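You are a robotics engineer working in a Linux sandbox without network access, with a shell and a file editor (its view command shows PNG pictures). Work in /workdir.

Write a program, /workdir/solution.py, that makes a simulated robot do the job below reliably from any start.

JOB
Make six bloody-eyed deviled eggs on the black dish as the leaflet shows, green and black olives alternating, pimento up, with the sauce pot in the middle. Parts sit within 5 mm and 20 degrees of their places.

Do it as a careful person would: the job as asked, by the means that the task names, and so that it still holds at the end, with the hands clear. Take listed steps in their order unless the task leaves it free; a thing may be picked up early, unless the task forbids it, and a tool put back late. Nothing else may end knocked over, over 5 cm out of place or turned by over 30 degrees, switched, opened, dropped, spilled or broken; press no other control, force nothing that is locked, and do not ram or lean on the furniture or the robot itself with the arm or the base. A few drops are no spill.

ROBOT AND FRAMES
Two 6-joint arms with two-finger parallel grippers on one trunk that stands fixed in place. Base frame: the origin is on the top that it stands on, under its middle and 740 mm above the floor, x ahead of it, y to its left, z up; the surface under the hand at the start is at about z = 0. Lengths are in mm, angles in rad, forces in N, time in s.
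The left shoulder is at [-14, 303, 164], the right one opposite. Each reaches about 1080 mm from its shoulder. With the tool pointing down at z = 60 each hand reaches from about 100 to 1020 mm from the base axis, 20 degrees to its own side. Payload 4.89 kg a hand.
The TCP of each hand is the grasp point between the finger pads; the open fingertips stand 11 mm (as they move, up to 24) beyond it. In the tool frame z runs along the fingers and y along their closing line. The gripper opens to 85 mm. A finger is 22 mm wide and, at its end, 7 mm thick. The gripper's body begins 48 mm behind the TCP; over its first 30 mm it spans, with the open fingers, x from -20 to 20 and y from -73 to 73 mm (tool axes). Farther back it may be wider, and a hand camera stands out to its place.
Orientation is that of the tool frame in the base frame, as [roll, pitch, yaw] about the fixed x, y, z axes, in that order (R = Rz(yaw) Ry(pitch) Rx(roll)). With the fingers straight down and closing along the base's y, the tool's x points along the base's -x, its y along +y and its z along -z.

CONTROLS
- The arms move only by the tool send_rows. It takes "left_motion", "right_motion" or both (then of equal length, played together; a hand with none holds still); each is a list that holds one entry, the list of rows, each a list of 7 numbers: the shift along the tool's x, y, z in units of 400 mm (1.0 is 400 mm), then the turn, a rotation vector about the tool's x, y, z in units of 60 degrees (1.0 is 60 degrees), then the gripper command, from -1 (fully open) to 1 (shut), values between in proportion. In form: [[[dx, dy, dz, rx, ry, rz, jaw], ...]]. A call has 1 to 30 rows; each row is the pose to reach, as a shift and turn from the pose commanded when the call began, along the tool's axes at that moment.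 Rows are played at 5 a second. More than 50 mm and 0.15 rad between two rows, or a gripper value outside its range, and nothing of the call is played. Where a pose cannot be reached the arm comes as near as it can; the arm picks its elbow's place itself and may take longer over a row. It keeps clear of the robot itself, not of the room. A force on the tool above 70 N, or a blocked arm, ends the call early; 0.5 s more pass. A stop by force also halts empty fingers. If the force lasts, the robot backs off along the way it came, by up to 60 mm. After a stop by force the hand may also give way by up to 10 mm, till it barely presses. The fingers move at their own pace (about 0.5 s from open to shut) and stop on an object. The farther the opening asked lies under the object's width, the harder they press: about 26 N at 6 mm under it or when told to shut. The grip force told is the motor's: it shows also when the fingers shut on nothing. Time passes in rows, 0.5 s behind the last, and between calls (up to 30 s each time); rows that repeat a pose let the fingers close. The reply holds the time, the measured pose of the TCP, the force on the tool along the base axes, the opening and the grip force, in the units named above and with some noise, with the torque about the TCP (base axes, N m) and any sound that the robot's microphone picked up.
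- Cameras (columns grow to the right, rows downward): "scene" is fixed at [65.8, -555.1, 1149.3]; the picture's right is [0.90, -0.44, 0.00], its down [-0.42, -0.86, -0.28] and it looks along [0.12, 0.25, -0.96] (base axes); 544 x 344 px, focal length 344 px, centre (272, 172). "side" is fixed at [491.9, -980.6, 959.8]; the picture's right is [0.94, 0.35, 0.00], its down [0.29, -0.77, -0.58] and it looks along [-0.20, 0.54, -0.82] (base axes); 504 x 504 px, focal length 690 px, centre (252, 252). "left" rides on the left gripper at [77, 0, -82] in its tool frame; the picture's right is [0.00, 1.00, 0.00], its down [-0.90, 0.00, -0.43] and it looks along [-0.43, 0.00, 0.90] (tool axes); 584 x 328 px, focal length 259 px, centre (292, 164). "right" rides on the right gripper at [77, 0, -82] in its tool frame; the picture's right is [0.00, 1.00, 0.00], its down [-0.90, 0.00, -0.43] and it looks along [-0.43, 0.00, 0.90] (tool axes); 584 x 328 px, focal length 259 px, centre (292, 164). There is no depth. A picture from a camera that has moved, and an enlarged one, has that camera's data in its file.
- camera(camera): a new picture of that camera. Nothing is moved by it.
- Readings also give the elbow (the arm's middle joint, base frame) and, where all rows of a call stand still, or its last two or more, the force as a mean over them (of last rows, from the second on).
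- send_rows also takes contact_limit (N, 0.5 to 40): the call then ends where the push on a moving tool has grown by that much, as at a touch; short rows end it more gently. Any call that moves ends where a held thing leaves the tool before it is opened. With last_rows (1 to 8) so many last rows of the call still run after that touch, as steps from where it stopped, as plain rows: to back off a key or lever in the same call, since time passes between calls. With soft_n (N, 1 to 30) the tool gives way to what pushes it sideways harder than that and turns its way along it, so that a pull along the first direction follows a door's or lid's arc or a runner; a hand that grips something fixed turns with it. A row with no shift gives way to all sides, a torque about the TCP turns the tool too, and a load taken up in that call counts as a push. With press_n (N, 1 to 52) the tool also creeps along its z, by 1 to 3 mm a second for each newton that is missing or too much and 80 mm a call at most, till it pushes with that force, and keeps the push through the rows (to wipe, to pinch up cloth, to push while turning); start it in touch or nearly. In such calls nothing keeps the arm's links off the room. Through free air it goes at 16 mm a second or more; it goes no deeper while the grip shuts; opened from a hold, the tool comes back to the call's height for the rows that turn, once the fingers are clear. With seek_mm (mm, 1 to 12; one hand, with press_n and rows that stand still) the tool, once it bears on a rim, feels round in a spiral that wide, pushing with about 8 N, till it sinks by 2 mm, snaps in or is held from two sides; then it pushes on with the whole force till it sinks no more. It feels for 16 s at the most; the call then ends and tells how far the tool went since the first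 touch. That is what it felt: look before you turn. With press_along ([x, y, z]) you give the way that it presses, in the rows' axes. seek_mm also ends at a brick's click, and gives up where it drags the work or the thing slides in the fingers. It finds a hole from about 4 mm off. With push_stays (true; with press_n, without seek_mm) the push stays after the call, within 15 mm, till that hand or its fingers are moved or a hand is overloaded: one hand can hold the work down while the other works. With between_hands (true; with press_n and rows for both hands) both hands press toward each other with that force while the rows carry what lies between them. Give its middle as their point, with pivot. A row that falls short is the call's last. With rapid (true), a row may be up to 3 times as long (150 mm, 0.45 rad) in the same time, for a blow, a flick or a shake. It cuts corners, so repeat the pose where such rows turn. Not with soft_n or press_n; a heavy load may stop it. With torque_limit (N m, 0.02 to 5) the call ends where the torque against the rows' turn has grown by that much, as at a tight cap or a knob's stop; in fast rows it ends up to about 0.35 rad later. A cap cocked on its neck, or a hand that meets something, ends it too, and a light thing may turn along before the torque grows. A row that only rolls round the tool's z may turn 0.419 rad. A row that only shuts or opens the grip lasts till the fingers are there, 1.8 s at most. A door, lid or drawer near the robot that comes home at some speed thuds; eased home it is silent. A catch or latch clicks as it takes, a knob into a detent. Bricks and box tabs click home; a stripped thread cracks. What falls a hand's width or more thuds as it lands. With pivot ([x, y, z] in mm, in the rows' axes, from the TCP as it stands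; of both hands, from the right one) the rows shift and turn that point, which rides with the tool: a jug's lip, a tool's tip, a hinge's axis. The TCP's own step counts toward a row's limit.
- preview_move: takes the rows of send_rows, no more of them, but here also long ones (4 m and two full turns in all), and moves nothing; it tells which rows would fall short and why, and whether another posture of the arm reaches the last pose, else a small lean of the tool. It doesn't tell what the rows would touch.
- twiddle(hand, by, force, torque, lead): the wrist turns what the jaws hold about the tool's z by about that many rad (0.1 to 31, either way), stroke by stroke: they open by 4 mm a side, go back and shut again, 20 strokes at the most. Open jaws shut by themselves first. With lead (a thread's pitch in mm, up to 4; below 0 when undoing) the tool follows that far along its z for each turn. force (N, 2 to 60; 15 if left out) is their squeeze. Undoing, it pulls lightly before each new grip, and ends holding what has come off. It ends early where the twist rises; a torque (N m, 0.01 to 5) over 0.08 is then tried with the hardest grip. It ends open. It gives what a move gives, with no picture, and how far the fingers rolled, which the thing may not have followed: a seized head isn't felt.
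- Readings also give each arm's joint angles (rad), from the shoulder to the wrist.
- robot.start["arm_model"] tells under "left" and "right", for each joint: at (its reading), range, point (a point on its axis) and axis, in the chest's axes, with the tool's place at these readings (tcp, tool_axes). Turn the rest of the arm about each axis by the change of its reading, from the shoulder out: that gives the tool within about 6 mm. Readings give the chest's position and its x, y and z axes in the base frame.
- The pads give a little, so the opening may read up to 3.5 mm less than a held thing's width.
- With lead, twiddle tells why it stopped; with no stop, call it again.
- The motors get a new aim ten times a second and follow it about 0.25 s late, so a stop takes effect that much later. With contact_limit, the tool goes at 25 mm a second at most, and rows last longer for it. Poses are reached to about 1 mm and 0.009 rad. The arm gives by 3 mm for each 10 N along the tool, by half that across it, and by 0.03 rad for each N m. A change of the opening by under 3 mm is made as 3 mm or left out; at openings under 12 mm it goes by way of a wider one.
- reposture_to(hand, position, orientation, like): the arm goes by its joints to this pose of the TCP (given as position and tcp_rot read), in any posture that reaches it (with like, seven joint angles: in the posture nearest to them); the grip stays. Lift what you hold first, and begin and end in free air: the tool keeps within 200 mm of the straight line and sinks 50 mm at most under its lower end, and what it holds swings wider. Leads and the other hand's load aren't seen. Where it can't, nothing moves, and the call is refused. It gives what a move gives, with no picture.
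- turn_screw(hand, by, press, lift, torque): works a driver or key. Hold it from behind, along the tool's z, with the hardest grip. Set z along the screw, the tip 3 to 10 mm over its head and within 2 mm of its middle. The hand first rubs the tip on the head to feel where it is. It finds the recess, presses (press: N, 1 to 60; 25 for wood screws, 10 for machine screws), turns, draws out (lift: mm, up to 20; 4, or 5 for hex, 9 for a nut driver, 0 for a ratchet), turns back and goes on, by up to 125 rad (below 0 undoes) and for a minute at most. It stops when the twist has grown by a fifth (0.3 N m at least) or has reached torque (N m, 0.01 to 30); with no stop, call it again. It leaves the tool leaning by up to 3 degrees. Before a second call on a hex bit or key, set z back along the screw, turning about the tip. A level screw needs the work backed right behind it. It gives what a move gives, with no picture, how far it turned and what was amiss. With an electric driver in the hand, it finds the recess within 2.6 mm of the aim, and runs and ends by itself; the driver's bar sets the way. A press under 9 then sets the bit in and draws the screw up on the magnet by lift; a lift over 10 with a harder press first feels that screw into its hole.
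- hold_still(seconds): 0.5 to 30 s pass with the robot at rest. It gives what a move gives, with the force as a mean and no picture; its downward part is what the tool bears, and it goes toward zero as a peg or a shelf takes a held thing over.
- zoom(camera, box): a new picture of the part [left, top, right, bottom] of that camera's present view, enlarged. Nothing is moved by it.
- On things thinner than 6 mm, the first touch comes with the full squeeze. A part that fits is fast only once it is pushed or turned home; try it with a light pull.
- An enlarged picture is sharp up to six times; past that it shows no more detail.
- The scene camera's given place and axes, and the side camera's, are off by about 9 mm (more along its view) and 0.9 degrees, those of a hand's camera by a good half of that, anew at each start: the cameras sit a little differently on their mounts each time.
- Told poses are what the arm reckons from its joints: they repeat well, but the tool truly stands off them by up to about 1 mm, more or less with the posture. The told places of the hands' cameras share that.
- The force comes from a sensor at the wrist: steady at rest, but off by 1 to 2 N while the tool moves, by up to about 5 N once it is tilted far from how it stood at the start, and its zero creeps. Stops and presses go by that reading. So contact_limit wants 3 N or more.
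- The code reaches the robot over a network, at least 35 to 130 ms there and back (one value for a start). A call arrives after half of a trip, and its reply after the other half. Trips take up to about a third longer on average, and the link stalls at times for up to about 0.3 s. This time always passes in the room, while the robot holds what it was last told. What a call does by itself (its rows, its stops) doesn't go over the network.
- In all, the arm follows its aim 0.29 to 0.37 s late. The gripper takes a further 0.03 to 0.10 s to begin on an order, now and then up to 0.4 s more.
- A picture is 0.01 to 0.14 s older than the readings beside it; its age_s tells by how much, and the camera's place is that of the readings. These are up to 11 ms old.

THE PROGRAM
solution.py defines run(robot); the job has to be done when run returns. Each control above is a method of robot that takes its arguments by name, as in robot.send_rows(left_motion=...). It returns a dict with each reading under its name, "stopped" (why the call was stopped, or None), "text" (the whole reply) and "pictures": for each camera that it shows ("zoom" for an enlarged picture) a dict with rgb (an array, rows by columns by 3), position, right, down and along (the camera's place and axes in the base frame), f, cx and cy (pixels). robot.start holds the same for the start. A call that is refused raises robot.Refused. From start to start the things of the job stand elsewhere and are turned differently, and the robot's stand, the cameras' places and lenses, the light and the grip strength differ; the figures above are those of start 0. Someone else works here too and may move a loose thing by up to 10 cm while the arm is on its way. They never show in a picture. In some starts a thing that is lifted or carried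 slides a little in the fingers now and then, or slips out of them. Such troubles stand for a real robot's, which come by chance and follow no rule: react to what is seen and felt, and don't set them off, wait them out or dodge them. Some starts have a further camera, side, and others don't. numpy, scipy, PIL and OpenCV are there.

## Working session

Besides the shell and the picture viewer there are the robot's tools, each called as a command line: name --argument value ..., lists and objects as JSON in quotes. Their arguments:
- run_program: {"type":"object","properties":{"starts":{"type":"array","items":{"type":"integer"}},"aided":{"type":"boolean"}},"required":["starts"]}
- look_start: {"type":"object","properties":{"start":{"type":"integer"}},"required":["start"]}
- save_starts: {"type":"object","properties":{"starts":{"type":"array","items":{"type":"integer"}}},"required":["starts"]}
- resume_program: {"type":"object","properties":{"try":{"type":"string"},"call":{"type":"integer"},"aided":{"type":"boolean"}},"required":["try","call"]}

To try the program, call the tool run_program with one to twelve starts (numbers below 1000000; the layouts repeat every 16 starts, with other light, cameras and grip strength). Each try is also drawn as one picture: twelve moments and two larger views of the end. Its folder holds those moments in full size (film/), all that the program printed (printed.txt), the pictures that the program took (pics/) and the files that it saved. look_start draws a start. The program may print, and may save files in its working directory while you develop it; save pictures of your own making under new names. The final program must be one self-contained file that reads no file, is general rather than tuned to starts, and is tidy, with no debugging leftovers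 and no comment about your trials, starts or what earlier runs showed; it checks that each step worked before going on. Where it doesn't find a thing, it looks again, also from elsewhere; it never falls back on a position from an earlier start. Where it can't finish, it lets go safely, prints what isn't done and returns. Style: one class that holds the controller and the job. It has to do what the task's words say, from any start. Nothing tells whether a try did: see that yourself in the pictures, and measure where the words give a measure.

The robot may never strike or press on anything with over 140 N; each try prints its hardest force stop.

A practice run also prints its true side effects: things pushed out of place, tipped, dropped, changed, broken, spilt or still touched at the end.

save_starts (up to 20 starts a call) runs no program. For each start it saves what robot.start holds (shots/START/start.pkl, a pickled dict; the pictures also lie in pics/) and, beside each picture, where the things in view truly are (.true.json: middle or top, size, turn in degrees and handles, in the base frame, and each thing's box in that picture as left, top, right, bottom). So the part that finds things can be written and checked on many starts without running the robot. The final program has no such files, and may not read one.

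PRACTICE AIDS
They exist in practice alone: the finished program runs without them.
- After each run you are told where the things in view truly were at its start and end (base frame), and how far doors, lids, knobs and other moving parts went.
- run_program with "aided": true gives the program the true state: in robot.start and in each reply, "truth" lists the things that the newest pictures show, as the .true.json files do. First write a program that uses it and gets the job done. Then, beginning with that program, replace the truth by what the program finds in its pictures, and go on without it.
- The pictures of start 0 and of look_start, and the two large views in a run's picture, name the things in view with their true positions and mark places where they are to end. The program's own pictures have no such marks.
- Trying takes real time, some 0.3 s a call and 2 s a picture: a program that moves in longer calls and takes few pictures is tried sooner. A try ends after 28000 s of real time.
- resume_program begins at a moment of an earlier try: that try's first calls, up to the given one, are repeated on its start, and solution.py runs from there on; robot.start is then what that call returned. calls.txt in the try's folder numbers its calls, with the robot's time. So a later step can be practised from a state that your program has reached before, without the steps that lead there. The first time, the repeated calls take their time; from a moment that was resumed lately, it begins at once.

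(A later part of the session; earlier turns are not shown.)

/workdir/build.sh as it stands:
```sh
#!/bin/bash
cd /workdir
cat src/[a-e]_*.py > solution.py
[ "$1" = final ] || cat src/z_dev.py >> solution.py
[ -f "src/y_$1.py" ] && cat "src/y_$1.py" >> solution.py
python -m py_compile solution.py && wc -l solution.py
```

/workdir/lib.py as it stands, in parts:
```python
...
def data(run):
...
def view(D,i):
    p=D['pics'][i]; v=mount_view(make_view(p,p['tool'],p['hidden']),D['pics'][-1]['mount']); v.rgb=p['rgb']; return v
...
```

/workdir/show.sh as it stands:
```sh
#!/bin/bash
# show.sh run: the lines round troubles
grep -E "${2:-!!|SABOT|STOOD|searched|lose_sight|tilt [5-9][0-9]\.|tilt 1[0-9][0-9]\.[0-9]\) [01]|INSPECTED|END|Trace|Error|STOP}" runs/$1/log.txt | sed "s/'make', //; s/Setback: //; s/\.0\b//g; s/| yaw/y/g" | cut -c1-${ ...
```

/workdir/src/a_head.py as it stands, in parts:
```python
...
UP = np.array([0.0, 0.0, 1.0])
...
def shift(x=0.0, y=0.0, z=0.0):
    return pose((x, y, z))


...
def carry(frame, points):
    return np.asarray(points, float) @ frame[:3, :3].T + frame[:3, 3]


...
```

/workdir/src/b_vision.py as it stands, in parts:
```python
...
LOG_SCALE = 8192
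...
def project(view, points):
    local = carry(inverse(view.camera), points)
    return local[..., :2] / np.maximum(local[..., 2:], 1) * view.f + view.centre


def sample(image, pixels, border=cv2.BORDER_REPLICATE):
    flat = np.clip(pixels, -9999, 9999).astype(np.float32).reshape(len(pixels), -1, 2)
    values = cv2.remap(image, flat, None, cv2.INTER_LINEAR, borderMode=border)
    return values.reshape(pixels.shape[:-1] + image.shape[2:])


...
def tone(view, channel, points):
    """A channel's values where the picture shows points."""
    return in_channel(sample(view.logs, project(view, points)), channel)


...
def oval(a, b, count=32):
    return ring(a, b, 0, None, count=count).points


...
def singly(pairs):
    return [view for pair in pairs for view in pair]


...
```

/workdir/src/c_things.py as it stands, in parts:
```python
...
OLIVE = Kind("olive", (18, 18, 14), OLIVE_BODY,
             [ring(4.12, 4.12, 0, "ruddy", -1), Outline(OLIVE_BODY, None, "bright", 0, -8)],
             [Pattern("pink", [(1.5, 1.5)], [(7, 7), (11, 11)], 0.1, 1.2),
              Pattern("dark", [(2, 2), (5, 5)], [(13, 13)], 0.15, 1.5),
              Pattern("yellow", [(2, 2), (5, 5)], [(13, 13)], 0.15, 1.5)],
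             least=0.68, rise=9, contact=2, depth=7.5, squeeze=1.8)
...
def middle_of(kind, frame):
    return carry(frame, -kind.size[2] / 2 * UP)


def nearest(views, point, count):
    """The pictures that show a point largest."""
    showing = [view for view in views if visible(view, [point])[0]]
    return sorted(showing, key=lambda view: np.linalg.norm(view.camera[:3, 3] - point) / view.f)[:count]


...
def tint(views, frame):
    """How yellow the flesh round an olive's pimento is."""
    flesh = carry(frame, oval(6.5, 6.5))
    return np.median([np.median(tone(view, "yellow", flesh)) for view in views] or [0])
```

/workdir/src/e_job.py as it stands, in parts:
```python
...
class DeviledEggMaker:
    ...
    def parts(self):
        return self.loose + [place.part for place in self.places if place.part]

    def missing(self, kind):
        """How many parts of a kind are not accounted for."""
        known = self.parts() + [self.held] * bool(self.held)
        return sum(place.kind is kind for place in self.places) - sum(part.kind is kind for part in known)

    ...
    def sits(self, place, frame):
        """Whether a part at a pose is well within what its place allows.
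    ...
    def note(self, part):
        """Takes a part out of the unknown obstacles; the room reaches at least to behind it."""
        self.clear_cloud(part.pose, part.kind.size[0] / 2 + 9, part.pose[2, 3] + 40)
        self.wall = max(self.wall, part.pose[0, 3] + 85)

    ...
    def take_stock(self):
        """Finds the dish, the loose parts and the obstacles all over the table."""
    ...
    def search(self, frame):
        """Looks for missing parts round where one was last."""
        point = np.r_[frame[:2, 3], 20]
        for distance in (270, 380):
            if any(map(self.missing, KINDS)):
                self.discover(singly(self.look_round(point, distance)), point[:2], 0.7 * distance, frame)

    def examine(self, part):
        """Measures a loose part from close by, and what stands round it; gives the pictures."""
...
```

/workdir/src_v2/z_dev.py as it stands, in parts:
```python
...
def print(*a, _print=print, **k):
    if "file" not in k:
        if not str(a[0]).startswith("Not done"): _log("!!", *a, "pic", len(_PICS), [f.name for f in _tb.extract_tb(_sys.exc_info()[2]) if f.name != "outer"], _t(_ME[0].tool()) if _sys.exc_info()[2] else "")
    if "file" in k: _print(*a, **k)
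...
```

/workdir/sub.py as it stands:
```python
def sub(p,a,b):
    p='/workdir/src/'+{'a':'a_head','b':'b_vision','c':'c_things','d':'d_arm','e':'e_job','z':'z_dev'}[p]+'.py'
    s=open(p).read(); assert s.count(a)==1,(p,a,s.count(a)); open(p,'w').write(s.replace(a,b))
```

```bash
cd /workdir && cat > t_tint.py <<'E'
from lib import *
import re,os
def gb(v,pts):
    r,g,b=np.exp(sample(v.logs,project(v,pts)).astype(float)/LOG_SCALE).T
    return np.median(g-b), np.median((g-b)/np.sqrt(g+b))
A={}
for run in sorted(os.listdir('runs')):
    if run[:3] not in ('015','016','017','018','019','020','021','022','023','024'): continue
    if not os.path.exists(f'runs/{run}/pics.pkl'): continue
    T=open(f'runs/{run}/log.txt').read().splitlines()
    D=data(run); out=[]
    for l in T:
        m=re.search(r'examine olive (\w+) \((\S+) (\S+) (\S+) \| yaw (\S+) tilt (\S+)\) (\S+) (.*)pic (\d+)',l)
        if not m: continue
        c,x,y,z,yaw,tilt,sc,tr,n=m.groups(); n=int(n)
        if float(tilt)>20: continue
        vs=[view(D,i) for i in range(n-4,n)]
        F=shift(float(x),float(y),float(z))
        fl=carry(F,oval(6.5,6.5)); 
        c=tr.split()[-1][:1] if 'err' in tr else c[0]
        A.setdefault(('near',c),[]).append(np.r_[tint(vs,F),np.median([gb(v,fl) for v in vs],0)])
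    sv=[view(D,i) for i,p in enumerate(D['pics'][:40]) if set(p['by'])&{'survey','calibrate'}]
    for l in T[:40]:
        m=re.search(r'loose olive (\w+) \((\S+) (\S+) (\S+) \| yaw (\S+) tilt (\S+)\) (\S+)(.*)',l)
        if not m: continue
        c,x,y,z,yaw,tilt,sc,tr=m.groups()
        F=shift(float(x),float(y),float(z)); vs=nearest(sv,F[:3,3],8); fl=carry(F,oval(6.5,6.5))
        c=tr.split()[-1][:1] if 'err' in tr else c[0]
        A.setdefault(('far',c),[]).append(np.r_[tint(vs,F),np.median([gb(v,fl) for v in vs],0)])
for k,v in sorted(A.items()):
    print(k,len(v)); print(np.percentile(v,[0,5,50,95,100],axis=0).T)
E
python t_tint.py
```

```text
('far', 'b') 75
[[ 0.15  0.18  0.25  0.36  0.38]
 [ 8.16 10.79 17.48 27.58 31.1 ]
 [ 0.77  0.97  1.46  2.19  2.33]]
('far', 'g') 75
[[  0.56   0.65   0.96   1.1    1.16]
 [ 64.2   73.39  83.57  98.6  107.9 ]
 [  4.66   4.97   5.86   6.81   7.4 ]]
('near', 'b') 48
[[ 0.17  0.19  0.25  0.39  0.46]
 [ 9.11 10.07 14.6  28.52 33.73]
 [ 0.8   1.    1.34  2.19  2.45]]
('near', 'g') 57
[[  0.64   0.77   1.03   1.22   1.27]
 [ 45.37  62.97  87.   101.77 118.23]
 [  4.15   4.92   6.44   7.21   7.61]]
```

```bash
cd /workdir && cat > /tmp/ed.py <<'E'
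from sub import sub
sub('c','''def tint(views, frame):
    """How yellow the flesh round an olive's pimento is."""
    flesh = carry(frame, oval(6.5, 6.5))
    return np.median([np.median(tone(view, "yellow", flesh)) for view in views] or [0])
''','''def colour_of(views, kind, frame):
    """Tells green olives from black ones by their flesh; the other kinds come in one colour."""
    if kind is not OLIVE:
        return ""
    flesh = middle_of(kind, frame) + 6 * UP + oval(6.3, 6.3)
    tints = [np.median(tone(view, "greenish", flesh)) for view in nearest(views, frame[:3, 3], 8)]
    return "green" if np.median(tints or [0]) > 3.2 else "black"
''')
sub('b','''    "pink": lambda''','''    "greenish": lambda red, yellow, light: np.exp(light / 2 - red / 6) * np.expm1(yellow) / np.sqrt(
        np.exp(2 * yellow / 3) * (1 + np.exp(yellow))),
    "pink": lambda''')
E
python - <<'E'
import numpy as np
r,g,b=140.,120.,40.
red,yellow,light=np.log(r/g),np.log(g/b),np.log(r*g*b)/3
print((g-b)/np.sqrt(g+b), np.exp(light / 2 - red / 6) * np.expm1(yellow) / np.sqrt(np.exp(2 * yellow / 3) * (1 + np.exp(yellow))))
E
```

```text
6.324555320336758 6.324555320336762
```

```bash
cd /workdir && cat > /tmp/ed.py <<'E'
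from sub import sub
sub('c','''def tint(views, frame):
    """How yellow the flesh round an olive's pimento is."""
    flesh = carry(frame, oval(6.5, 6.5))
    return np.median([np.median(tone(view, "yellow", flesh)) for view in views] or [0])
''','''def colour_of(views, kind, frame):
    """Tells green olives from black ones by their flesh; the other kinds come in one colour."""
    if kind is not OLIVE:
        return ""
    flesh, tints = middle_of(kind, frame) + 6 * UP + oval(6.3, 6.3), []
    for view in nearest(views, frame[:3, 3], 8):
        _, green, blue = np.exp(sample(view.logs, project(view, flesh)) / LOG_SCALE).T
        tints.append(np.median((green - blue) / np.sqrt(green + blue)))
    return "green" if np.median(tints or [0]) > 3.2 else "black"
''')
sub('e','''                    self.loose.append(SimpleNamespace(
                        kind=kind, pose=frame, anchor=frame if anchor is None else anchor, colour="",
                        tint=tint(nearest(views, frame[:3, 3], 8), frame)))
                    self.note(self.loose[-1])
        self.sort_olives()

    def sort_olives(self):
        """Tells the loose olives' colours: by their rank if all are accounted for, else each by itself."""
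        olives = sorted((part for part in self.loose if part.kind is OLIVE), key=lambda part: -part.tint)
        new = [part for part in olives if not part.colour]
        greens = 3 - sum(part.colour == "green" for part in self.parts() + [self.held] * bool(self.held))
        for rank, part in enumerate(new):
            is_green = part.tint > 0.52 if self.missing(OLIVE) else rank < greens
            part.colour = "green" if is_green else "black"
''','''                    self.loose.append(SimpleNamespace(kind=kind, colour=colour_of(views, kind, frame), pose=frame,
                                                      anchor=frame if anchor is None else anchor))
                    self.note(self.loose[-1])
''')
sub('e','''        part.pose = part.anchor = frame
        self.map_obstacles''','''        part.pose = part.anchor = frame
        part.colour = colour_of(singly(pairs), part.kind, frame)
        self.map_obstacles''')
sub('e','''        if not self.sits(place, part.pose):
            raise''','''        if part.colour != place.colour or not self.sits(place, part.pose):
            raise''')
sub('e','''        if part is None:
            self.take_stock()
            raise RuntimeError(f"no {place.kind.name} was at hand")
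        views = self.examine(part)
''','''        if part is None:
            for other in [other for other in self.loose if other.kind is place.kind]:
                self.examine(other)
            if self.missing(place.kind):
                self.take_stock()
            raise RuntimeError(f"no {place.kind.name} was at hand")
        views = self.examine(part)
        if part.colour != place.colour:
            raise RuntimeError(f"the {part.kind.name} is not {place.colour}")
''')
sub('z',''', "%.2f" % getattr(p, "tint", 0), _truth''',''', _truth''')
E
PYTHONPATH=. python /tmp/ed.py && ./build.sh tip && ./show.sh 024_start6 | tail -40
```

```text
1591 solution.py
[963.3] searched (211.2 -352.8 24 y -7 tilt 134) missing [0, 0, 0, 0] last [('olive', 'green', '(205.2 -351.6 27.8 y -6 tilt 44.7)')] pic 256
[972.7]   lose_sight (204.9 -351.3 28.3 y -9 tilt 48.4) 0.42   TRUE ? pic 260
[972.7] !! the olive is not where it was pic 260 ['fill', 'examine', 'lose_sight'] (254.4 -423.4 81.7 y -9 tilt 26)
[981.9] searched (205.2 -351.6 27.8 y 8 tilt 135) missing [0, 0, 0, 0] last [('olive', 'green', '(182.4 -321.6 27.9 y -1 tilt 41.4)')] pic 264
[991.3]   lose_sight (181.9 -321.6 27.9 y 15 tilt 81.9) 0.57   TRUE ? pic 268
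[991.3] !! the olive is not where it was pic 268 ['fill', 'examine', 'lose_sight'] (245.6 -380.1 82 y 4 tilt 26)
[1000.2] searched (182.4 -321.6 27.9 y 1 tilt 139) missing [0, 0, 0, 0] last [('olive', 'green', '(337 -401.4 40.9 y -0 tilt 26.6)')] pic 272
[1009.2]   lose_sight (341.9 -397.5 30.4 y -50 tilt 87.1) 0.55   TRUE ? pic 276
[1009.2] !! the olive is not where it was pic 276 ['fill', 'examine', 'lose_sight'] (400.9 -460.1 95.5 y 4 tilt 26)
[1017.6] searched (337 -401.4 40.9 y 0 tilt 153) missing [0, 0, 0, 0] last [('olive', 'green', '(298.4 -535.8 15.3 y 2 tilt 38.4)')] pic 280
[1027] examine olive green (298.2 -536.9 12.7 y -32 tilt 82.7) 1.00   TRUE err [-1.2 -0.5 -0.2] yaw 115 tilt 79 green pic 284
[1048.5] STOOD (293.7 -540.2 17.6 y 80 tilt 9.3) pic 285
[1099.9] SABOTAGE olive 1.15 0
[1099.9] !! the olive slipped out pic 298 ['fill', '_pick2', 'lose_hold'] (353.3 -606.1 69.1 y -30 tilt 75)
[1109.6] searched (353.3 -606.1 69.1 y -30 tilt 75) missing [0, 0, 0, 0] last [('olive', 'green', '(344.1 -601.4 16.1 y 3 tilt 31.4)')] pic 302
[1117.2] examine olive green (343.7 -600.1 13.4 y 42 tilt 79) 1.00   TRUE err [-1.3 -0.4  0.1] yaw -130 tilt 79 green pic 306
[1137.9] STOOD (249.9 -593.9 18.9 y 107 tilt 36.5) pic 307
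[1223.6] SABOTAGE olive 1.35 0
[1223.6] !! the olive slipped out pic 328 ['fill', '_pick2', 'lose_hold'] (278.9 -605.4 73.5 y 29 tilt 44)
[1233.5] searched (278.9 -605.4 73.5 y 29 tilt 44) missing [0, 0, 0, 0] last [('olive', 'black', '(244.1 -450.3 29.6 y -0 tilt 0)')] pic 332
[1240.5]   lose_sight (246.7 -453.5 34.4 y -16 tilt 68.2) 0.45   TRUE ? pic 336
[1240.5] !! the olive is not where it was pic 336 ['fill', 'examine', 'lose_sight'] (271.9 -368.8 83.8 y 25 tilt 26)
[1248.9] searched (244.1 -450.3 29.6 y -0 tilt 180) missing [0, 0, 0, 0] last [('olive', 'black', '(274.6 -275.5 27.5 y -2 tilt 23.3)')] pic 340
[1258.4]   lose_sight (272.3 -275.8 24.1 y -18 tilt 86.5) 0.55   TRUE ? pic 344
[1258.4] !! the olive is not where it was pic 344 ['fill', 'examine', 'lose_sight'] (288.8 -190.7 80.9 y 34 tilt 26)
[1266.9] searched (274.6 -275.5 27.5 y 2 tilt 157) missing [0, 0, 0, 0] last [('olive', 'black', '(334.9 -389 28.2 y -4 tilt 28.7)')] pic 348
[1276.2]   lose_sight (334.1 -389.4 22.3 y -26 tilt 63.3) 0.48   TRUE ? pic 352
[1276.2] !! the olive is not where it was pic 352 ['fill', 'examine', 'lose_sight'] (345.6 -360.7 110.6 y 41 tilt 0)
[1284.6] searched (334.9 -389 28.2 y 3 tilt 151) missing [0, 0, 0, 0] last [('olive', 'black', '(254.6 -459.6 24.7 y -5 tilt 48)')] pic 356
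[1294.8]   lose_sight (255.3 -458.7 27.4 y -17 tilt 83.4) 0.49   TRUE ? pic 360
[1294.8] !! the olive is not where it was pic 360 ['fill', 'examine', 'lose_sight'] (333.9 -495.1 78.9 y 23 tilt 26)
[1303.7] searched (254.6 -459.6 24.7 y 7 tilt 132) missing [0, 0, 0, 0] last [('olive', 'black', '(182.3 -321.6 27.6 y -1 tilt 26.4)')] pic 364
[1313.1] examine olive black (183.9 -321.6 27 y 71 tilt 89.4) 0.59   TRUE err [-16.4   7.6 -17.1] yaw -68 tilt 2 green pic 368
[1313.1]   lose_sight (183.9 -321.6 27 y 71 tilt 89.4) 0.59   TRUE err [-16.4   7.6 -17.1] yaw -68 tilt 2 green pic 368
[1313.1] !! the olive cannot be gripped pic 368 ['fill', 'plan_grip', 'lose_sight'] (189.6 -235.8 81.2 y 39 tilt 26)
[1322.7] searched (183.9 -321.6 27 y -15 tilt 91) missing [0, 0, 0, 0] last [('olive', 'black', '(347.8 -328.5 28.8 y 2 tilt 23.5)')] pic 372
[1332] examine olive black (348.5 -328 27 y -36 tilt 86.1) 0.62   TRUE ? pic 376
[1332]   lose_sight (348.5 -328 27 y -36 tilt 86.1) 0.62   TRUE ? pic 376
[1332] !! the olive cannot be gripped pic 376 ['fill', 'plan_grip', 'lose_sight'] (353.6 -298.3 109.3 y 52 tilt 0)
[1336.4] END cpu 222 rss 273
```

run_program --starts '[6,14,5,11]' --aided true

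```text
start 6: the program ran to its end; ended at 1351 s after 939 calls; force stops 0; side effects: none; picture: runs/025_start6/film.png
truly, at the start (base frame, mm): deviled egg dish middle [264.0, -367.0, 8.0], turned -92.0 degrees; dyed egg half middle [221.0, -56.0, 19.0], turned 18.0 degrees; yolk ball middle [189.0, -534.0, 15.0], turned -90.0 degrees; green olive middle [295.0, -540.0, 11.0], turned -90.0 degrees; dyed egg half middle [90.0, -153.0, 10.0], turned -144.0 degrees; yolk ball middle [189.0, -596.0, 15.0], turned -90.0 degrees; black olive middle [295.0, -596.0, 11.0], turned -90.0 degrees; dyed egg half middle [336.0, -50.0, 19.0], turned 13.0 degrees; yolk ball middle [189.0, -658.0, 15.0], turned -90.0 degrees; green olive middle [341.0, -652.0, 11.0], turned -90.0 degrees; dyed egg half middle [221.0, -154.0, 19.0], turned -83.0 degrees; yolk ball middle [247.0, -534.0, 15.0], turned -90.0 degrees; black olive middle [295.0, -652.0, 11.0], turned -90.0 degrees; dyed egg half middle [436.0, -80.0, 19.0], turned -36.0 degrees; yolk ball middle [247.0, -596.0, 15.0], turned -90.0 degrees; green olive middle [341.0, -596.0, 11.0], turned -90.0 degrees
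truly, at the end (base frame, mm): deviled egg dish middle [264.0, -367.0, 8.0], turned -92.0 degrees; dyed egg half middle [267.0, -299.0, 18.0], turned 88.0 degrees; yolk ball middle [204.0, -399.0, 30.0], turned -67.0 degrees; green olive middle [206.0, -331.0, 44.0], turned -9.0 degrees; dyed egg half middle [206.0, -331.0, 18.0], turned 149.0 degrees; yolk ball middle [324.0, -336.0, 30.0], turned 109.0 degrees; black olive middle [321.0, -404.0, 44.0], turned 74.0 degrees; dyed egg half middle [323.0, -404.0, 18.0], turned -32.0 degrees; yolk ball middle [267.0, -299.0, 31.0], turned -50.0 degrees; green olive middle [323.0, -335.0, 44.0], turned -34.0 degrees; dyed egg half middle [204.0, -399.0, 18.0], turned -152.0 degrees; yolk ball middle [206.0, -331.0, 30.0], turned 59.0 degrees; black olive middle [269.0, -299.0, 44.0], turned -29.0 degrees; dyed egg half middle [324.0, -336.0, 18.0], turned 28.0 degrees; yolk ball middle [261.0, -435.0, 30.0], turned -34.0 degrees; green olive middle [262.0, -435.0, 44.0], turned 28.0 degrees
placed 19 setbacks 9

start 14: the program ran to its end; ended at 1281 s after 894 calls; force stops 0; side effects: none; picture: runs/025_start14/film.png
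truly, at the start (base frame, mm): deviled egg dish middle [324.0, -323.0, 8.0], turned -91.0 degrees; dyed egg half middle [455.0, -32.0, 19.0], turned -45.0 degrees; yolk ball middle [220.0, -493.0, 15.0], turned -90.0 degrees; green olive middle [326.0, -500.0, 11.0], turned -90.0 degrees; dyed egg half middle [79.0, -206.0, 10.0], turned -155.0 degrees; yolk ball middle [219.0, -555.0, 15.0], turned -90.0 degrees; black olive middle [325.0, -556.0, 11.0], turned -90.0 degrees; dyed egg half middle [283.0, -22.0, 19.0], turned 127.0 degrees; yolk ball middle [219.0, -617.0, 15.0], turned -90.0 degrees; green olive middle [371.0, -612.0, 11.0], turned -90.0 degrees; dyed egg half middle [361.0, -142.0, 19.0], turned -67.0 degrees; yolk ball middle [278.0, -494.0, 15.0], turned -90.0 degrees; black olive middle [325.0, -612.0, 11.0], turned -90.0 degrees; dyed egg half middle [124.0, -14.0, 10.0], turned 165.0 degrees; yolk ball middle [277.0, -556.0, 15.0], turned -90.0 degrees; green olive middle [371.0, -556.0, 11.0], turned -90.0 degrees
truly, at the end (base frame, mm): deviled egg dish middle [324.0, -323.0, 8.0], turned -91.0 degrees; dyed egg half middle [383.0, -289.0, 18.0], turned 30.0 degrees; yolk ball middle [264.0, -357.0, 30.0], turned -109.0 degrees; green olive middle [383.0, -357.0, 44.0], turned -2.0 degrees; dyed egg half middle [265.0, -289.0, 18.0], turned 149.0 degrees; yolk ball middle [265.0, -289.0, 31.0], turned -106.0 degrees; black olive middle [264.0, -289.0, 44.0], turned -27.0 degrees; dyed egg half middle [264.0, -357.0, 18.0], turned 30.0 degrees; yolk ball middle [324.0, -255.0, 31.0], turned 45.0 degrees; green olive middle [323.0, -255.0, 44.0], turned -5.0 degrees; dyed egg half middle [324.0, -255.0, 18.0], turned 90.0 degrees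; yolk ball middle [324.0, -391.0, 31.0], turned -106.0 degrees; black olive middle [384.0, -289.0, 44.0], turned -9.0 degrees; dyed egg half middle [324.0, -391.0, 18.0], turned 90.0 degrees; yolk ball middle [383.0, -289.0, 31.0], turned 135.0 degrees; green olive middle [267.0, -356.0, 44.0], turned -65.0 degrees
placed 19 setbacks 7

start 5: the program ran to its end; ended at 1158 s after 809 calls; force stops 0; side effects: none; picture: runs/025_start5/film.png
truly, at the start (base frame, mm): deviled egg dish middle [341.0, -159.0, 8.0], turned 180.0 degrees; dyed egg half middle [495.0, 149.0, 10.0], turned -152.0 degrees; yolk ball middle [185.0, -329.0, 15.0], turned -89.0 degrees; green olive middle [291.0, -333.0, 11.0], turned -89.0 degrees; dyed egg half middle [118.0, -27.0, 10.0], turned -64.0 degrees; yolk ball middle [186.0, -391.0, 15.0], turned -89.0 degrees; black olive middle [292.0, -389.0, 11.0], turned -89.0 degrees; dyed egg half middle [177.0, -204.0, 10.0], turned 7.0 degrees; yolk ball middle [187.0, -453.0, 15.0], turned -89.0 degrees; green olive middle [339.0, -445.0, 11.0], turned -89.0 degrees; dyed egg half middle [114.0, -121.0, 10.0], turned 26.0 degrees; yolk ball middle [243.0, -328.0, 15.0], turned -89.0 degrees; black olive middle [293.0, -445.0, 11.0], turned -89.0 degrees; dyed egg half middle [319.0, 145.0, 19.0], turned 33.0 degrees; yolk ball middle [244.0, -390.0, 15.0], turned -89.0 degrees; green olive middle [338.0, -389.0, 11.0], turned -89.0 degrees
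truly, at the end (base frame, mm): deviled egg dish middle [341.0, -159.0, 8.0], turned 180.0 degrees; dyed egg half middle [375.0, -218.0, 18.0], turned -61.0 degrees; yolk ball middle [409.0, -159.0, 30.0], turned -60.0 degrees; green olive middle [307.0, -219.0, 44.0], turned 59.0 degrees; dyed egg half middle [409.0, -159.0, 18.0], turned 180.0 degrees; yolk ball middle [307.0, -218.0, 30.0], turned -62.0 degrees; black olive middle [376.0, -99.0, 44.0], turned 146.0 degrees; dyed egg half middle [308.0, -100.0, 18.0], turned 119.0 degrees; yolk ball middle [375.0, -100.0, 30.0], turned -33.0 degrees; green olive middle [307.0, -100.0, 44.0], turned -16.0 degrees; dyed egg half middle [273.0, -158.0, 18.0], turned 0.0 degrees; yolk ball middle [308.0, -100.0, 31.0], turned -45.0 degrees; black olive middle [273.0, -158.0, 44.0], turned -48.0 degrees; dyed egg half middle [307.0, -218.0, 18.0], turned 59.0 degrees; yolk ball middle [273.0, -159.0, 30.0], turned 0.0 degrees; green olive middle [410.0, -159.0, 44.0], turned 30.0 degrees
placed 19 setbacks 5

start 11: the program ran to its end; ended at 1148 s after 863 calls; force stops 0; side effects: none; picture: runs/025_start11/film.png
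truly, at the start (base frame, mm): deviled egg dish middle [321.0, -403.0, 8.0], turned 175.0 degrees; dyed egg half middle [268.0, -107.0, 19.0], turned -154.0 degrees; yolk ball middle [229.0, -576.0, 15.0], turned -95.0 degrees; green olive middle [334.0, -591.0, 11.0], turned -95.0 degrees; dyed egg half middle [370.0, -228.0, 19.0], turned 7.0 degrees; yolk ball middle [224.0, -638.0, 15.0], turned -95.0 degrees; black olive middle [330.0, -647.0, 11.0], turned -95.0 degrees; dyed egg half middle [161.0, -210.0, 10.0], turned 16.0 degrees; yolk ball middle [219.0, -700.0, 15.0], turned -95.0 degrees; green olive middle [371.0, -706.0, 11.0], turned -95.0 degrees; dyed egg half middle [352.0, -144.0, 19.0], turned 135.0 degrees; yolk ball middle [287.0, -581.0, 15.0], turned -95.0 degrees; black olive middle [325.0, -702.0, 11.0], turned -95.0 degrees; dyed egg half middle [449.0, -100.0, 19.0], turned -21.0 degrees; yolk ball middle [282.0, -643.0, 15.0], turned -95.0 degrees; green olive middle [375.0, -650.0, 11.0], turned -95.0 degrees
truly, at the end (base frame, mm): deviled egg dish middle [321.0, -403.0, 8.0], turned 175.0 degrees; dyed egg half middle [281.0, -459.0, 18.0], turned 55.0 degrees; yolk ball middle [253.0, -398.0, 30.0], turned 65.0 degrees; green olive middle [281.0, -458.0, 44.0], turned -140.0 degrees; dyed egg half middle [388.0, -410.0, 18.0], turned -5.0 degrees; yolk ball middle [293.0, -342.0, 31.0], turned -142.0 degrees; black olive middle [360.0, -348.0, 44.0], turned -10.0 degrees; dyed egg half middle [253.0, -398.0, 18.0], turned -5.0 degrees; yolk ball middle [360.0, -348.0, 30.0], turned 119.0 degrees; green olive middle [293.0, -340.0, 44.0], turned -45.0 degrees; dyed egg half middle [351.0, -465.0, 18.0], turned -64.0 degrees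; yolk ball middle [281.0, -459.0, 30.0], turned -56.0 degrees; black olive middle [351.0, -465.0, 44.0], turned -63.0 degrees; dyed egg half middle [293.0, -342.0, 18.0], turned -65.0 degrees; yolk ball middle [351.0, -465.0, 30.0], turned -59.0 degrees; green olive middle [388.0, -409.0, 44.0], turned -96.0 degrees
placed 19 setbacks 8
```

```bash
cd /workdir; for s in 6 14 5 11; do echo == $s; ./show.sh 025_start$s '!!|SABOT|STOOD|lose_sight|examine.*tilt ([2-9][0-9]|1[0-9][0-9])\.[0-9]\) [01]|INSPECTED|END|Trace|Error|STOP' 150; done
```

```text
== 6
[392.7] SABOTAGE yolk 1.35 0
[392.7] !! the yolk slipped out pic 99 ['fill', '_pick2', 'lose_hold'] (197.1 -586.4 76.9 y -136 tilt 51)
[407.2]   lose_sight (248.5 -541.6 26.1 y 0 tilt 0) 0.13   TRUE ? pic 107
[407.2] !! the yolk is not where it was pic 107 ['fill', 'examine', 'lose_sight'] (297.9 -579.7 99.8 y -106 tilt 0)
[427.3] examine yolk  (189 -593.5 19.4 y 108 tilt 74.2) 0.95   TRUE err [-1.7 -0.8 -0.6] yaw 153 tilt 70 yolk  pic 115
[456.2] STOOD (225.6 -160.6 27.9 y -13 tilt 49.1) pic 116
[570.8] SABOTAGE yolk 1.15 0
[570.8] !! the yolk slipped out pic 145 ['fill', '_pick2', 'lose_hold'] (256.7 -657.9 76.3 y 1 tilt 66)
[584.5] examine yolk  (250.8 -658.4 18.8 y 54 tilt 73.3) 0.85   TRUE ? pic 153
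[609.2] STOOD (245.6 -658.4 26.8 y -122 tilt 0.1) pic 154
[647.4] examine yolk  (229.6 -166.7 24.6 y -3 tilt 70.9) 1.00   TRUE err [-0.7  0.6 -0. ] yaw 55 tilt 70 yolk  pic 166
[670.5] STOOD (220.9 -56.1 30.4 y 39 tilt 0.3) pic 167
[728.4] SABOTAGE olive 1.35 20
[728.4] !! the olive slipped out pic 180 ['fill', '_pick2', 'lose_hold'] (284.3 -555.9 89.9 y 60 tilt 59)
[745.2] examine olive green (280.1 -536.9 13.8 y -37 tilt 78.6) 0.98   TRUE err [-0.1  0.1  0.4] yaw 101 tilt 79 green pic 188
[766.7] STOOD (258.7 -564.6 18.8 y -12 tilt 44.3) pic 189
[773] examine olive green (254.4 -570.4 12.5 y -34 tilt 81.6) 0.98   TRUE err [-0.6  0.3 -0.5] yaw 110 tilt 79 green pic 193
[810.2] STOOD (262.1 -560.5 19.2 y 149 tilt 7.8) pic 194
[861.8] SABOTAGE olive 1.15 0
[861.8] !! the olive slipped out pic 207 ['fill', '_pick2', 'lose_hold'] (345.4 -612.7 69.4 y -72 tilt 75)
[885.3] examine olive green (339.4 -602.6 13.5 y 14 tilt 79.6) 1.00   TRUE err [-0.6 -0.   0.2] yaw -160 tilt 79 green pic 215
[914.5] STOOD (294.9 -539.5 18.3 y 128 tilt 6.5) pic 216
[999.3] SABOTAGE olive 1.35 0
[999.3] !! the olive slipped out pic 237 ['fill', '_pick2', 'lose_hold'] (300.7 -581.7 74.5 y -118 tilt 44)
[1017.1] examine olive black (298 -597.5 13 y -37 tilt 81.8) 0.98   TRUE err [-0.9 -0.2  0. ] yaw 132 tilt 79 black pic 245
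[1044.6] STOOD (340.7 -653.7 19.1 y -110 tilt 8.6) pic 246
[1161.3] SABOTAGE sauce pot 1.35 0
[1161.3] !! the sauce pot slipped out pic 275 ['fill', '_pick2', 'lose_hold'] (413.5 -586.1 84.1 y 47 tilt 45)
[1187.6] examine sauce pot  (408.8 -620.3 25 y -32 tilt 79) 0.83  pic 283
[1212.3]   lower short 1.6 STOP (340.1 -645.7 43.2 y -90 tilt 33) 44.8 18.3
[1215.1] STOOD (340.1 -652.5 43.7 y 44 tilt 5.9) pic 284
[1239.6] SABOTAGE sauce pot 1.35 0
[1239.6] !! the sauce pot slipped out pic 289 ['fill', '_pick2', 'lose_hold'] (340.4 -654.3 87.3 y -32 tilt 86)
[1259.7]   lose_sight (497.3 -578.5 11.7 y -8 tilt 75.8) 0.39  pic 297
[1259.7] !! the sauce pot is not where it was pic 297 ['fill', 'examine', 'lose_sight'] (482.8 -742.7 155.4 y -141 tilt 40)
[1280.9] examine sauce pot  (363.9 -628.1 32.7 y -4 tilt 70.6) 0.74  pic 305
[1308.3] STOOD (294.7 -652 41.1 y -123 tilt 0.1) pic 306
[1348.1] INSPECTED ['0.85', '0.79', '0.79', '0.82', '0.83', '0.80', '0.80'] pic 318
[1351.2] END cpu 174 rss 272
== 14
[302.6] examine egg half  (494.6 -138.4 21.6 y 95 tilt 34.7) 0.85   TRUE ? pic 74
[425.5] SABOTAGE yolk 1.35 20
[425.5] !! the yolk slipped out pic 99 ['fill', '_pick2', 'lose_hold'] (232.2 -555.1 93.3 y 2 tilt 86)
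[439.3] examine yolk  (221.3 -555.6 19.8 y -0 tilt 72.5) 0.97   TRUE err [-0.2  0.3 -0.5] yaw -71 tilt 70 yolk  pic 107
[467.3] STOOD (79.6 -205.4 22.5 y -18 tilt 0.5) pic 108
[595] SABOTAGE yolk 1.35 0
[595] !! the yolk slipped out pic 137 ['fill', '_pick2', 'lose_hold'] (285.6 -546.9 73.4 y 45 tilt 77)
[614.5] examine yolk  (278.8 -552.5 18.8 y -44 tilt 72) 0.89   TRUE err [-0.5  0.  -1.6] yaw -25 tilt 70 yolk  pic 145
[642.1] STOOD (361.1 -140.9 30.2 y 37 tilt 0.3) pic 146
[743] SABOTAGE olive 1.15 20
[743] !! the olive slipped out pic 167 ['fill', '_pick2', 'lose_hold'] (332.7 -515 89.5 y -64 tilt 75)
[760.8] examine olive green (329.7 -516.2 4.6 y -180 tilt 178.8) 1.00   TRUE err [-0.2 -0.3  0.6] yaw -175 tilt 180 green pic 175
[793.3] STOOD (279.8 -16.2 18.2 y -131 tilt 106.2) pic 176
[831.2]   lower short 3.4 STOP (268.5 -355.4 68.2 y 29 tilt 11) 17.5 4.1
[839]   lower short 2.4 STOP (267.1 -356.4 68.3 y 14 tilt 7) 17.5 4.4
[881.8] examine olive green (281.2 -19.4 18.2 y -154 tilt 78.8) 0.97   TRUE err [ 1.1  1.  -0.2] yaw -157 tilt 79 green pic 200
[907.5] STOOD (123.9 -12.7 15.4 y 160 tilt 5.5) pic 201
[1006.7] SABOTAGE olive 1.35 20
[1006.7] !! the olive slipped out pic 222 ['fill', '_pick2', 'lose_hold'] (383 -512.4 85.6 y -47 tilt 77)
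[1025.9] examine olive black (373.1 -503.3 13.2 y 30 tilt 80.5) 1.00   TRUE ? pic 230
[1055.5] STOOD (326.7 -499.7 18.8 y 124 tilt 7.3) pic 231
[1142.8] SABOTAGE sauce pot 1.35 0
[1142.8] !! the sauce pot slipped out pic 252 ['fill', '_pick2', 'lose_hold'] (460.3 -545 81.5 y -88 tilt 78)
[1176.6] SABOTAGE sauce pot 1.35 20
[1176.6] !! the sauce pot slipped out pic 261 ['fill', '_pick2', 'lose_hold'] (454.1 -503 100.2 y -61 tilt 78)
[1198.9] examine sauce pot  (469 -528.6 22.9 y 23 tilt 81.7) 0.84  pic 269
[1224.3] STOOD (378.9 -550.9 43.9 y 89 tilt 30.8) pic 270
[1231.4]   lose_sight (386.9 -558.2 28.5 y 90 tilt 75.4) 0.45  pic 274
[1231.4] !! the sauce pot is not where it was pic 274 ['fill', 'examine', 'lose_sight'] (404.7 -494.9 105.4 y 52 tilt 26)
[1269.4]   lower short 0.9 STOP (324.7 -323.4 47.3 y 29 tilt 0) 44.8 17.9
[1278.5] INSPECTED ['0.76', '0.85', '0.85', '0.85', '0.80', '0.82', '0.90'] pic 290
[1281.4] END cpu 160 rss 276
== 5
[400.4] SABOTAGE yolk 1.35 0
[400.4] !! the yolk slipped out pic 99 ['fill', '_pick2', 'lose_hold'] (189 -316.7 79 y -110 tilt 44)
[417.9] examine yolk  (187.2 -328.2 19.2 y -9 tilt 72) 0.85   TRUE err [ 0.1  0.2 -1.2] yaw 153 tilt 70 yolk  pic 107
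[449.3]   lower short 1.8 STOP (167.5 -195.6 30.7 y -36 tilt 32) 27.5 4.7
[452.1] STOOD (177.7 -202.9 22.4 y -87 tilt 0) pic 108
[578.2] SABOTAGE yolk 1.15 20
[578.2] !! the yolk slipped out pic 137 ['fill', '_pick2', 'lose_hold'] (182.7 -190.5 90.3 y 63 tilt 75)
[593.1] examine yolk  (176.1 -198.1 14.9 y -15 tilt 71.1) 0.85   TRUE err [ 0.2  0.6 -1.7] yaw 24 tilt 70 yolk  pic 145
[617.1]   lower short 1.5 STOP (168.1 -195.5 30.5 y -36 tilt 31) 27.5 4.3
[619.9] STOOD (178.2 -202.7 21.9 y -90 tilt 0.4) pic 146
[722.5] SABOTAGE olive 1.15 20
[722.5] !! the olive slipped out pic 167 ['fill', '_pick2', 'lose_hold'] (298.4 -317.9 88.8 y 65 tilt 75)
[738] examine olive green (286.6 -326.3 14.2 y -11 tilt 76.8) 1.00   TRUE err [-0.   0.1  0.6] yaw -24 tilt 79 green pic 175
[766.5]   lower short 2.4 STOP (305.7 -328.4 34 y -162 tilt 33) 17.2 4.7
[769.2] STOOD (291.1 -333.3 20 y 121 tilt 3.7) pic 176
[823.7] SABOTAGE olive 1.35 0
[823.7] !! the olive slipped out pic 189 ['fill', '_pick2', 'lose_hold'] (350.7 -398.6 65.9 y -42 tilt 77)
[873.5] examine olive green (347.8 -380.1 12.9 y 42 tilt 78.7) 0.99   TRUE err [ 0.   0.6 -0.5] yaw -158 tilt 79 green pic 205
[881.9]   lower short 2.6 STOP (355.3 -383.5 33.9 y -33 tilt 40) 28.7 0.1
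[896.1]   lower short 1.8 STOP (343.8 -404.2 33.9 y 108 tilt 33) 17.2 3
[898.8] STOOD (338.2 -387.1 19.8 y 145 tilt 5.5) pic 206
[952.6] SABOTAGE olive 1.15 0
[952.6] !! the olive slipped out pic 219 ['fill', '_pick2', 'lose_hold'] (309.4 -398.4 69.1 y -26 tilt 84)
[1033.6] examine olive black (299.7 -391.2 12.9 y 43 tilt 78.8) 1.00   TRUE err [ 0.5  0.9 -0.4] yaw -81 tilt 79 black pic 243
[1064.2] STOOD (338.3 -387.5 18.1 y 135 tilt 5.9) pic 244
[1146.1]   lower short 1.4 STOP (342.4 -157.5 47.1 y 60 tilt 1) 45.6 15.8
[1155] INSPECTED ['0.71', '0.75', '0.75', '0.84', '0.77', '0.73', '0.88'] pic 264
[1158.3] END cpu 138 rss 272
== 11
[336.6]   lose_sight (229.6 -576.4 26.2 y 0 tilt 0) 0.79   TRUE ? pic 91
[336.6] !! the yolk is not where it was pic 91 ['fill', '_pick2', 'pick', 'lose_sight'] (229.6 -577.3 83.9 y -45 tilt 9)
[400.1] SABOTAGE yolk 1.35 0
[400.1] !! the yolk slipped out pic 108 ['fill', '_pick2', 'lose_hold'] (213.7 -644.2 73.9 y -151 tilt 86)
[516.7] SABOTAGE yolk 1.35 0
[516.7] !! the yolk slipped out pic 141 ['fill', '_pick2', 'lose_hold'] (209.1 -700.2 74.2 y 179 tilt 77)
[532.3] examine yolk  (220.1 -699.8 20.2 y 1 tilt 69.5) 1.00   TRUE err [ 1.4 -0.  -0.6] yaw -110 tilt 70 yolk  pic 149
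[558.3] STOOD (224.6 -638.5 26.7 y -161 tilt 0.1) pic 150
[639.5] SABOTAGE olive 1.35 0
[639.5] !! the olive slipped out pic 171 ['fill', '_pick2', 'lose_hold'] (347.9 -599.4 66.2 y -34 tilt 77)
[657.7] examine olive green (331 -596.3 14 y 36 tilt 75.4) 1.00   TRUE err [0.2 0.5 0.3] yaw -100 tilt 79 green pic 179
[679.2] STOOD (332.8 -590.3 19.8 y -104 tilt 16.2) pic 180
[731.9] SABOTAGE olive 1.15 20
[731.9] !! the olive slipped out pic 193 ['fill', '_pick2', 'lose_hold'] (380.5 -663.6 88.9 y -71 tilt 66)
[774.1] examine olive green (376.8 -649.8 15.7 y 8 tilt 64.2) 0.98   TRUE err [0.4 0.3 0.6] yaw -173 tilt 64 green pic 209
[782.5]   lower short 1.9 STOP (380.5 -657.3 35.3 y -79 tilt 40) 29.1 0.1
[794.7]   lower short 0.4 STOP (362.7 -646 34.3 y -18 tilt 25) 17.6 3.8
[797.4] STOOD (376.3 -650.6 18.5 y 59 tilt 0.4) pic 210
[843] SABOTAGE olive 1.35 0
[843] !! the olive slipped out pic 223 ['fill', '_pick2', 'lose_hold'] (344.4 -659.3 66.4 y -40 tilt 86)
[860] examine olive black (334.2 -650.2 14.2 y 35 tilt 78.1) 1.00   TRUE err [0.1 0.4 0.8] yaw -121 tilt 79 black pic 231
[880.9]   lower short 1.6 STOP (361.1 -651 32.2 y -0 tilt 33) 17.6 4.5
[883.6] STOOD (376.5 -651.1 19.9 y 42 tilt 12.2) pic 232
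[989.3] SABOTAGE sauce pot 1.35 0
[989.3] !! the sauce pot slipped out pic 261 ['fill', '_pick2', 'lose_hold'] (501.5 -649.3 81.9 y -94 tilt 78)
[1012.9] examine sauce pot  (487.6 -679.3 23.2 y -6 tilt 84.6) 0.90  pic 269
[1034.2] STOOD (375 -708.9 43.9 y 55 tilt 11.6) pic 270
[1057.4] SABOTAGE sauce pot 1.35 0
[1057.4] !! the sauce pot slipped out pic 275 ['fill', '_pick2', 'lose_hold'] (376.6 -709.6 86 y -38 tilt 78)
[1076.1] examine sauce pot  (365.9 -568.6 26.6 y -61 tilt 84.8) 0.81  pic 283
[1102.4] STOOD (372.4 -653.9 44.2 y -160 tilt 11.4) pic 284
[1129.7]   lower short 1.1 STOP (322.9 -404.1 48.4 y -5 tilt 0) 45.6 20.6
[1144.4] INSPECTED ['0.87', '0.75', '0.81', '0.79', '0.88', '0.73', '0.90'] pic 300
[1147.8] END cpu 150 rss 269
```

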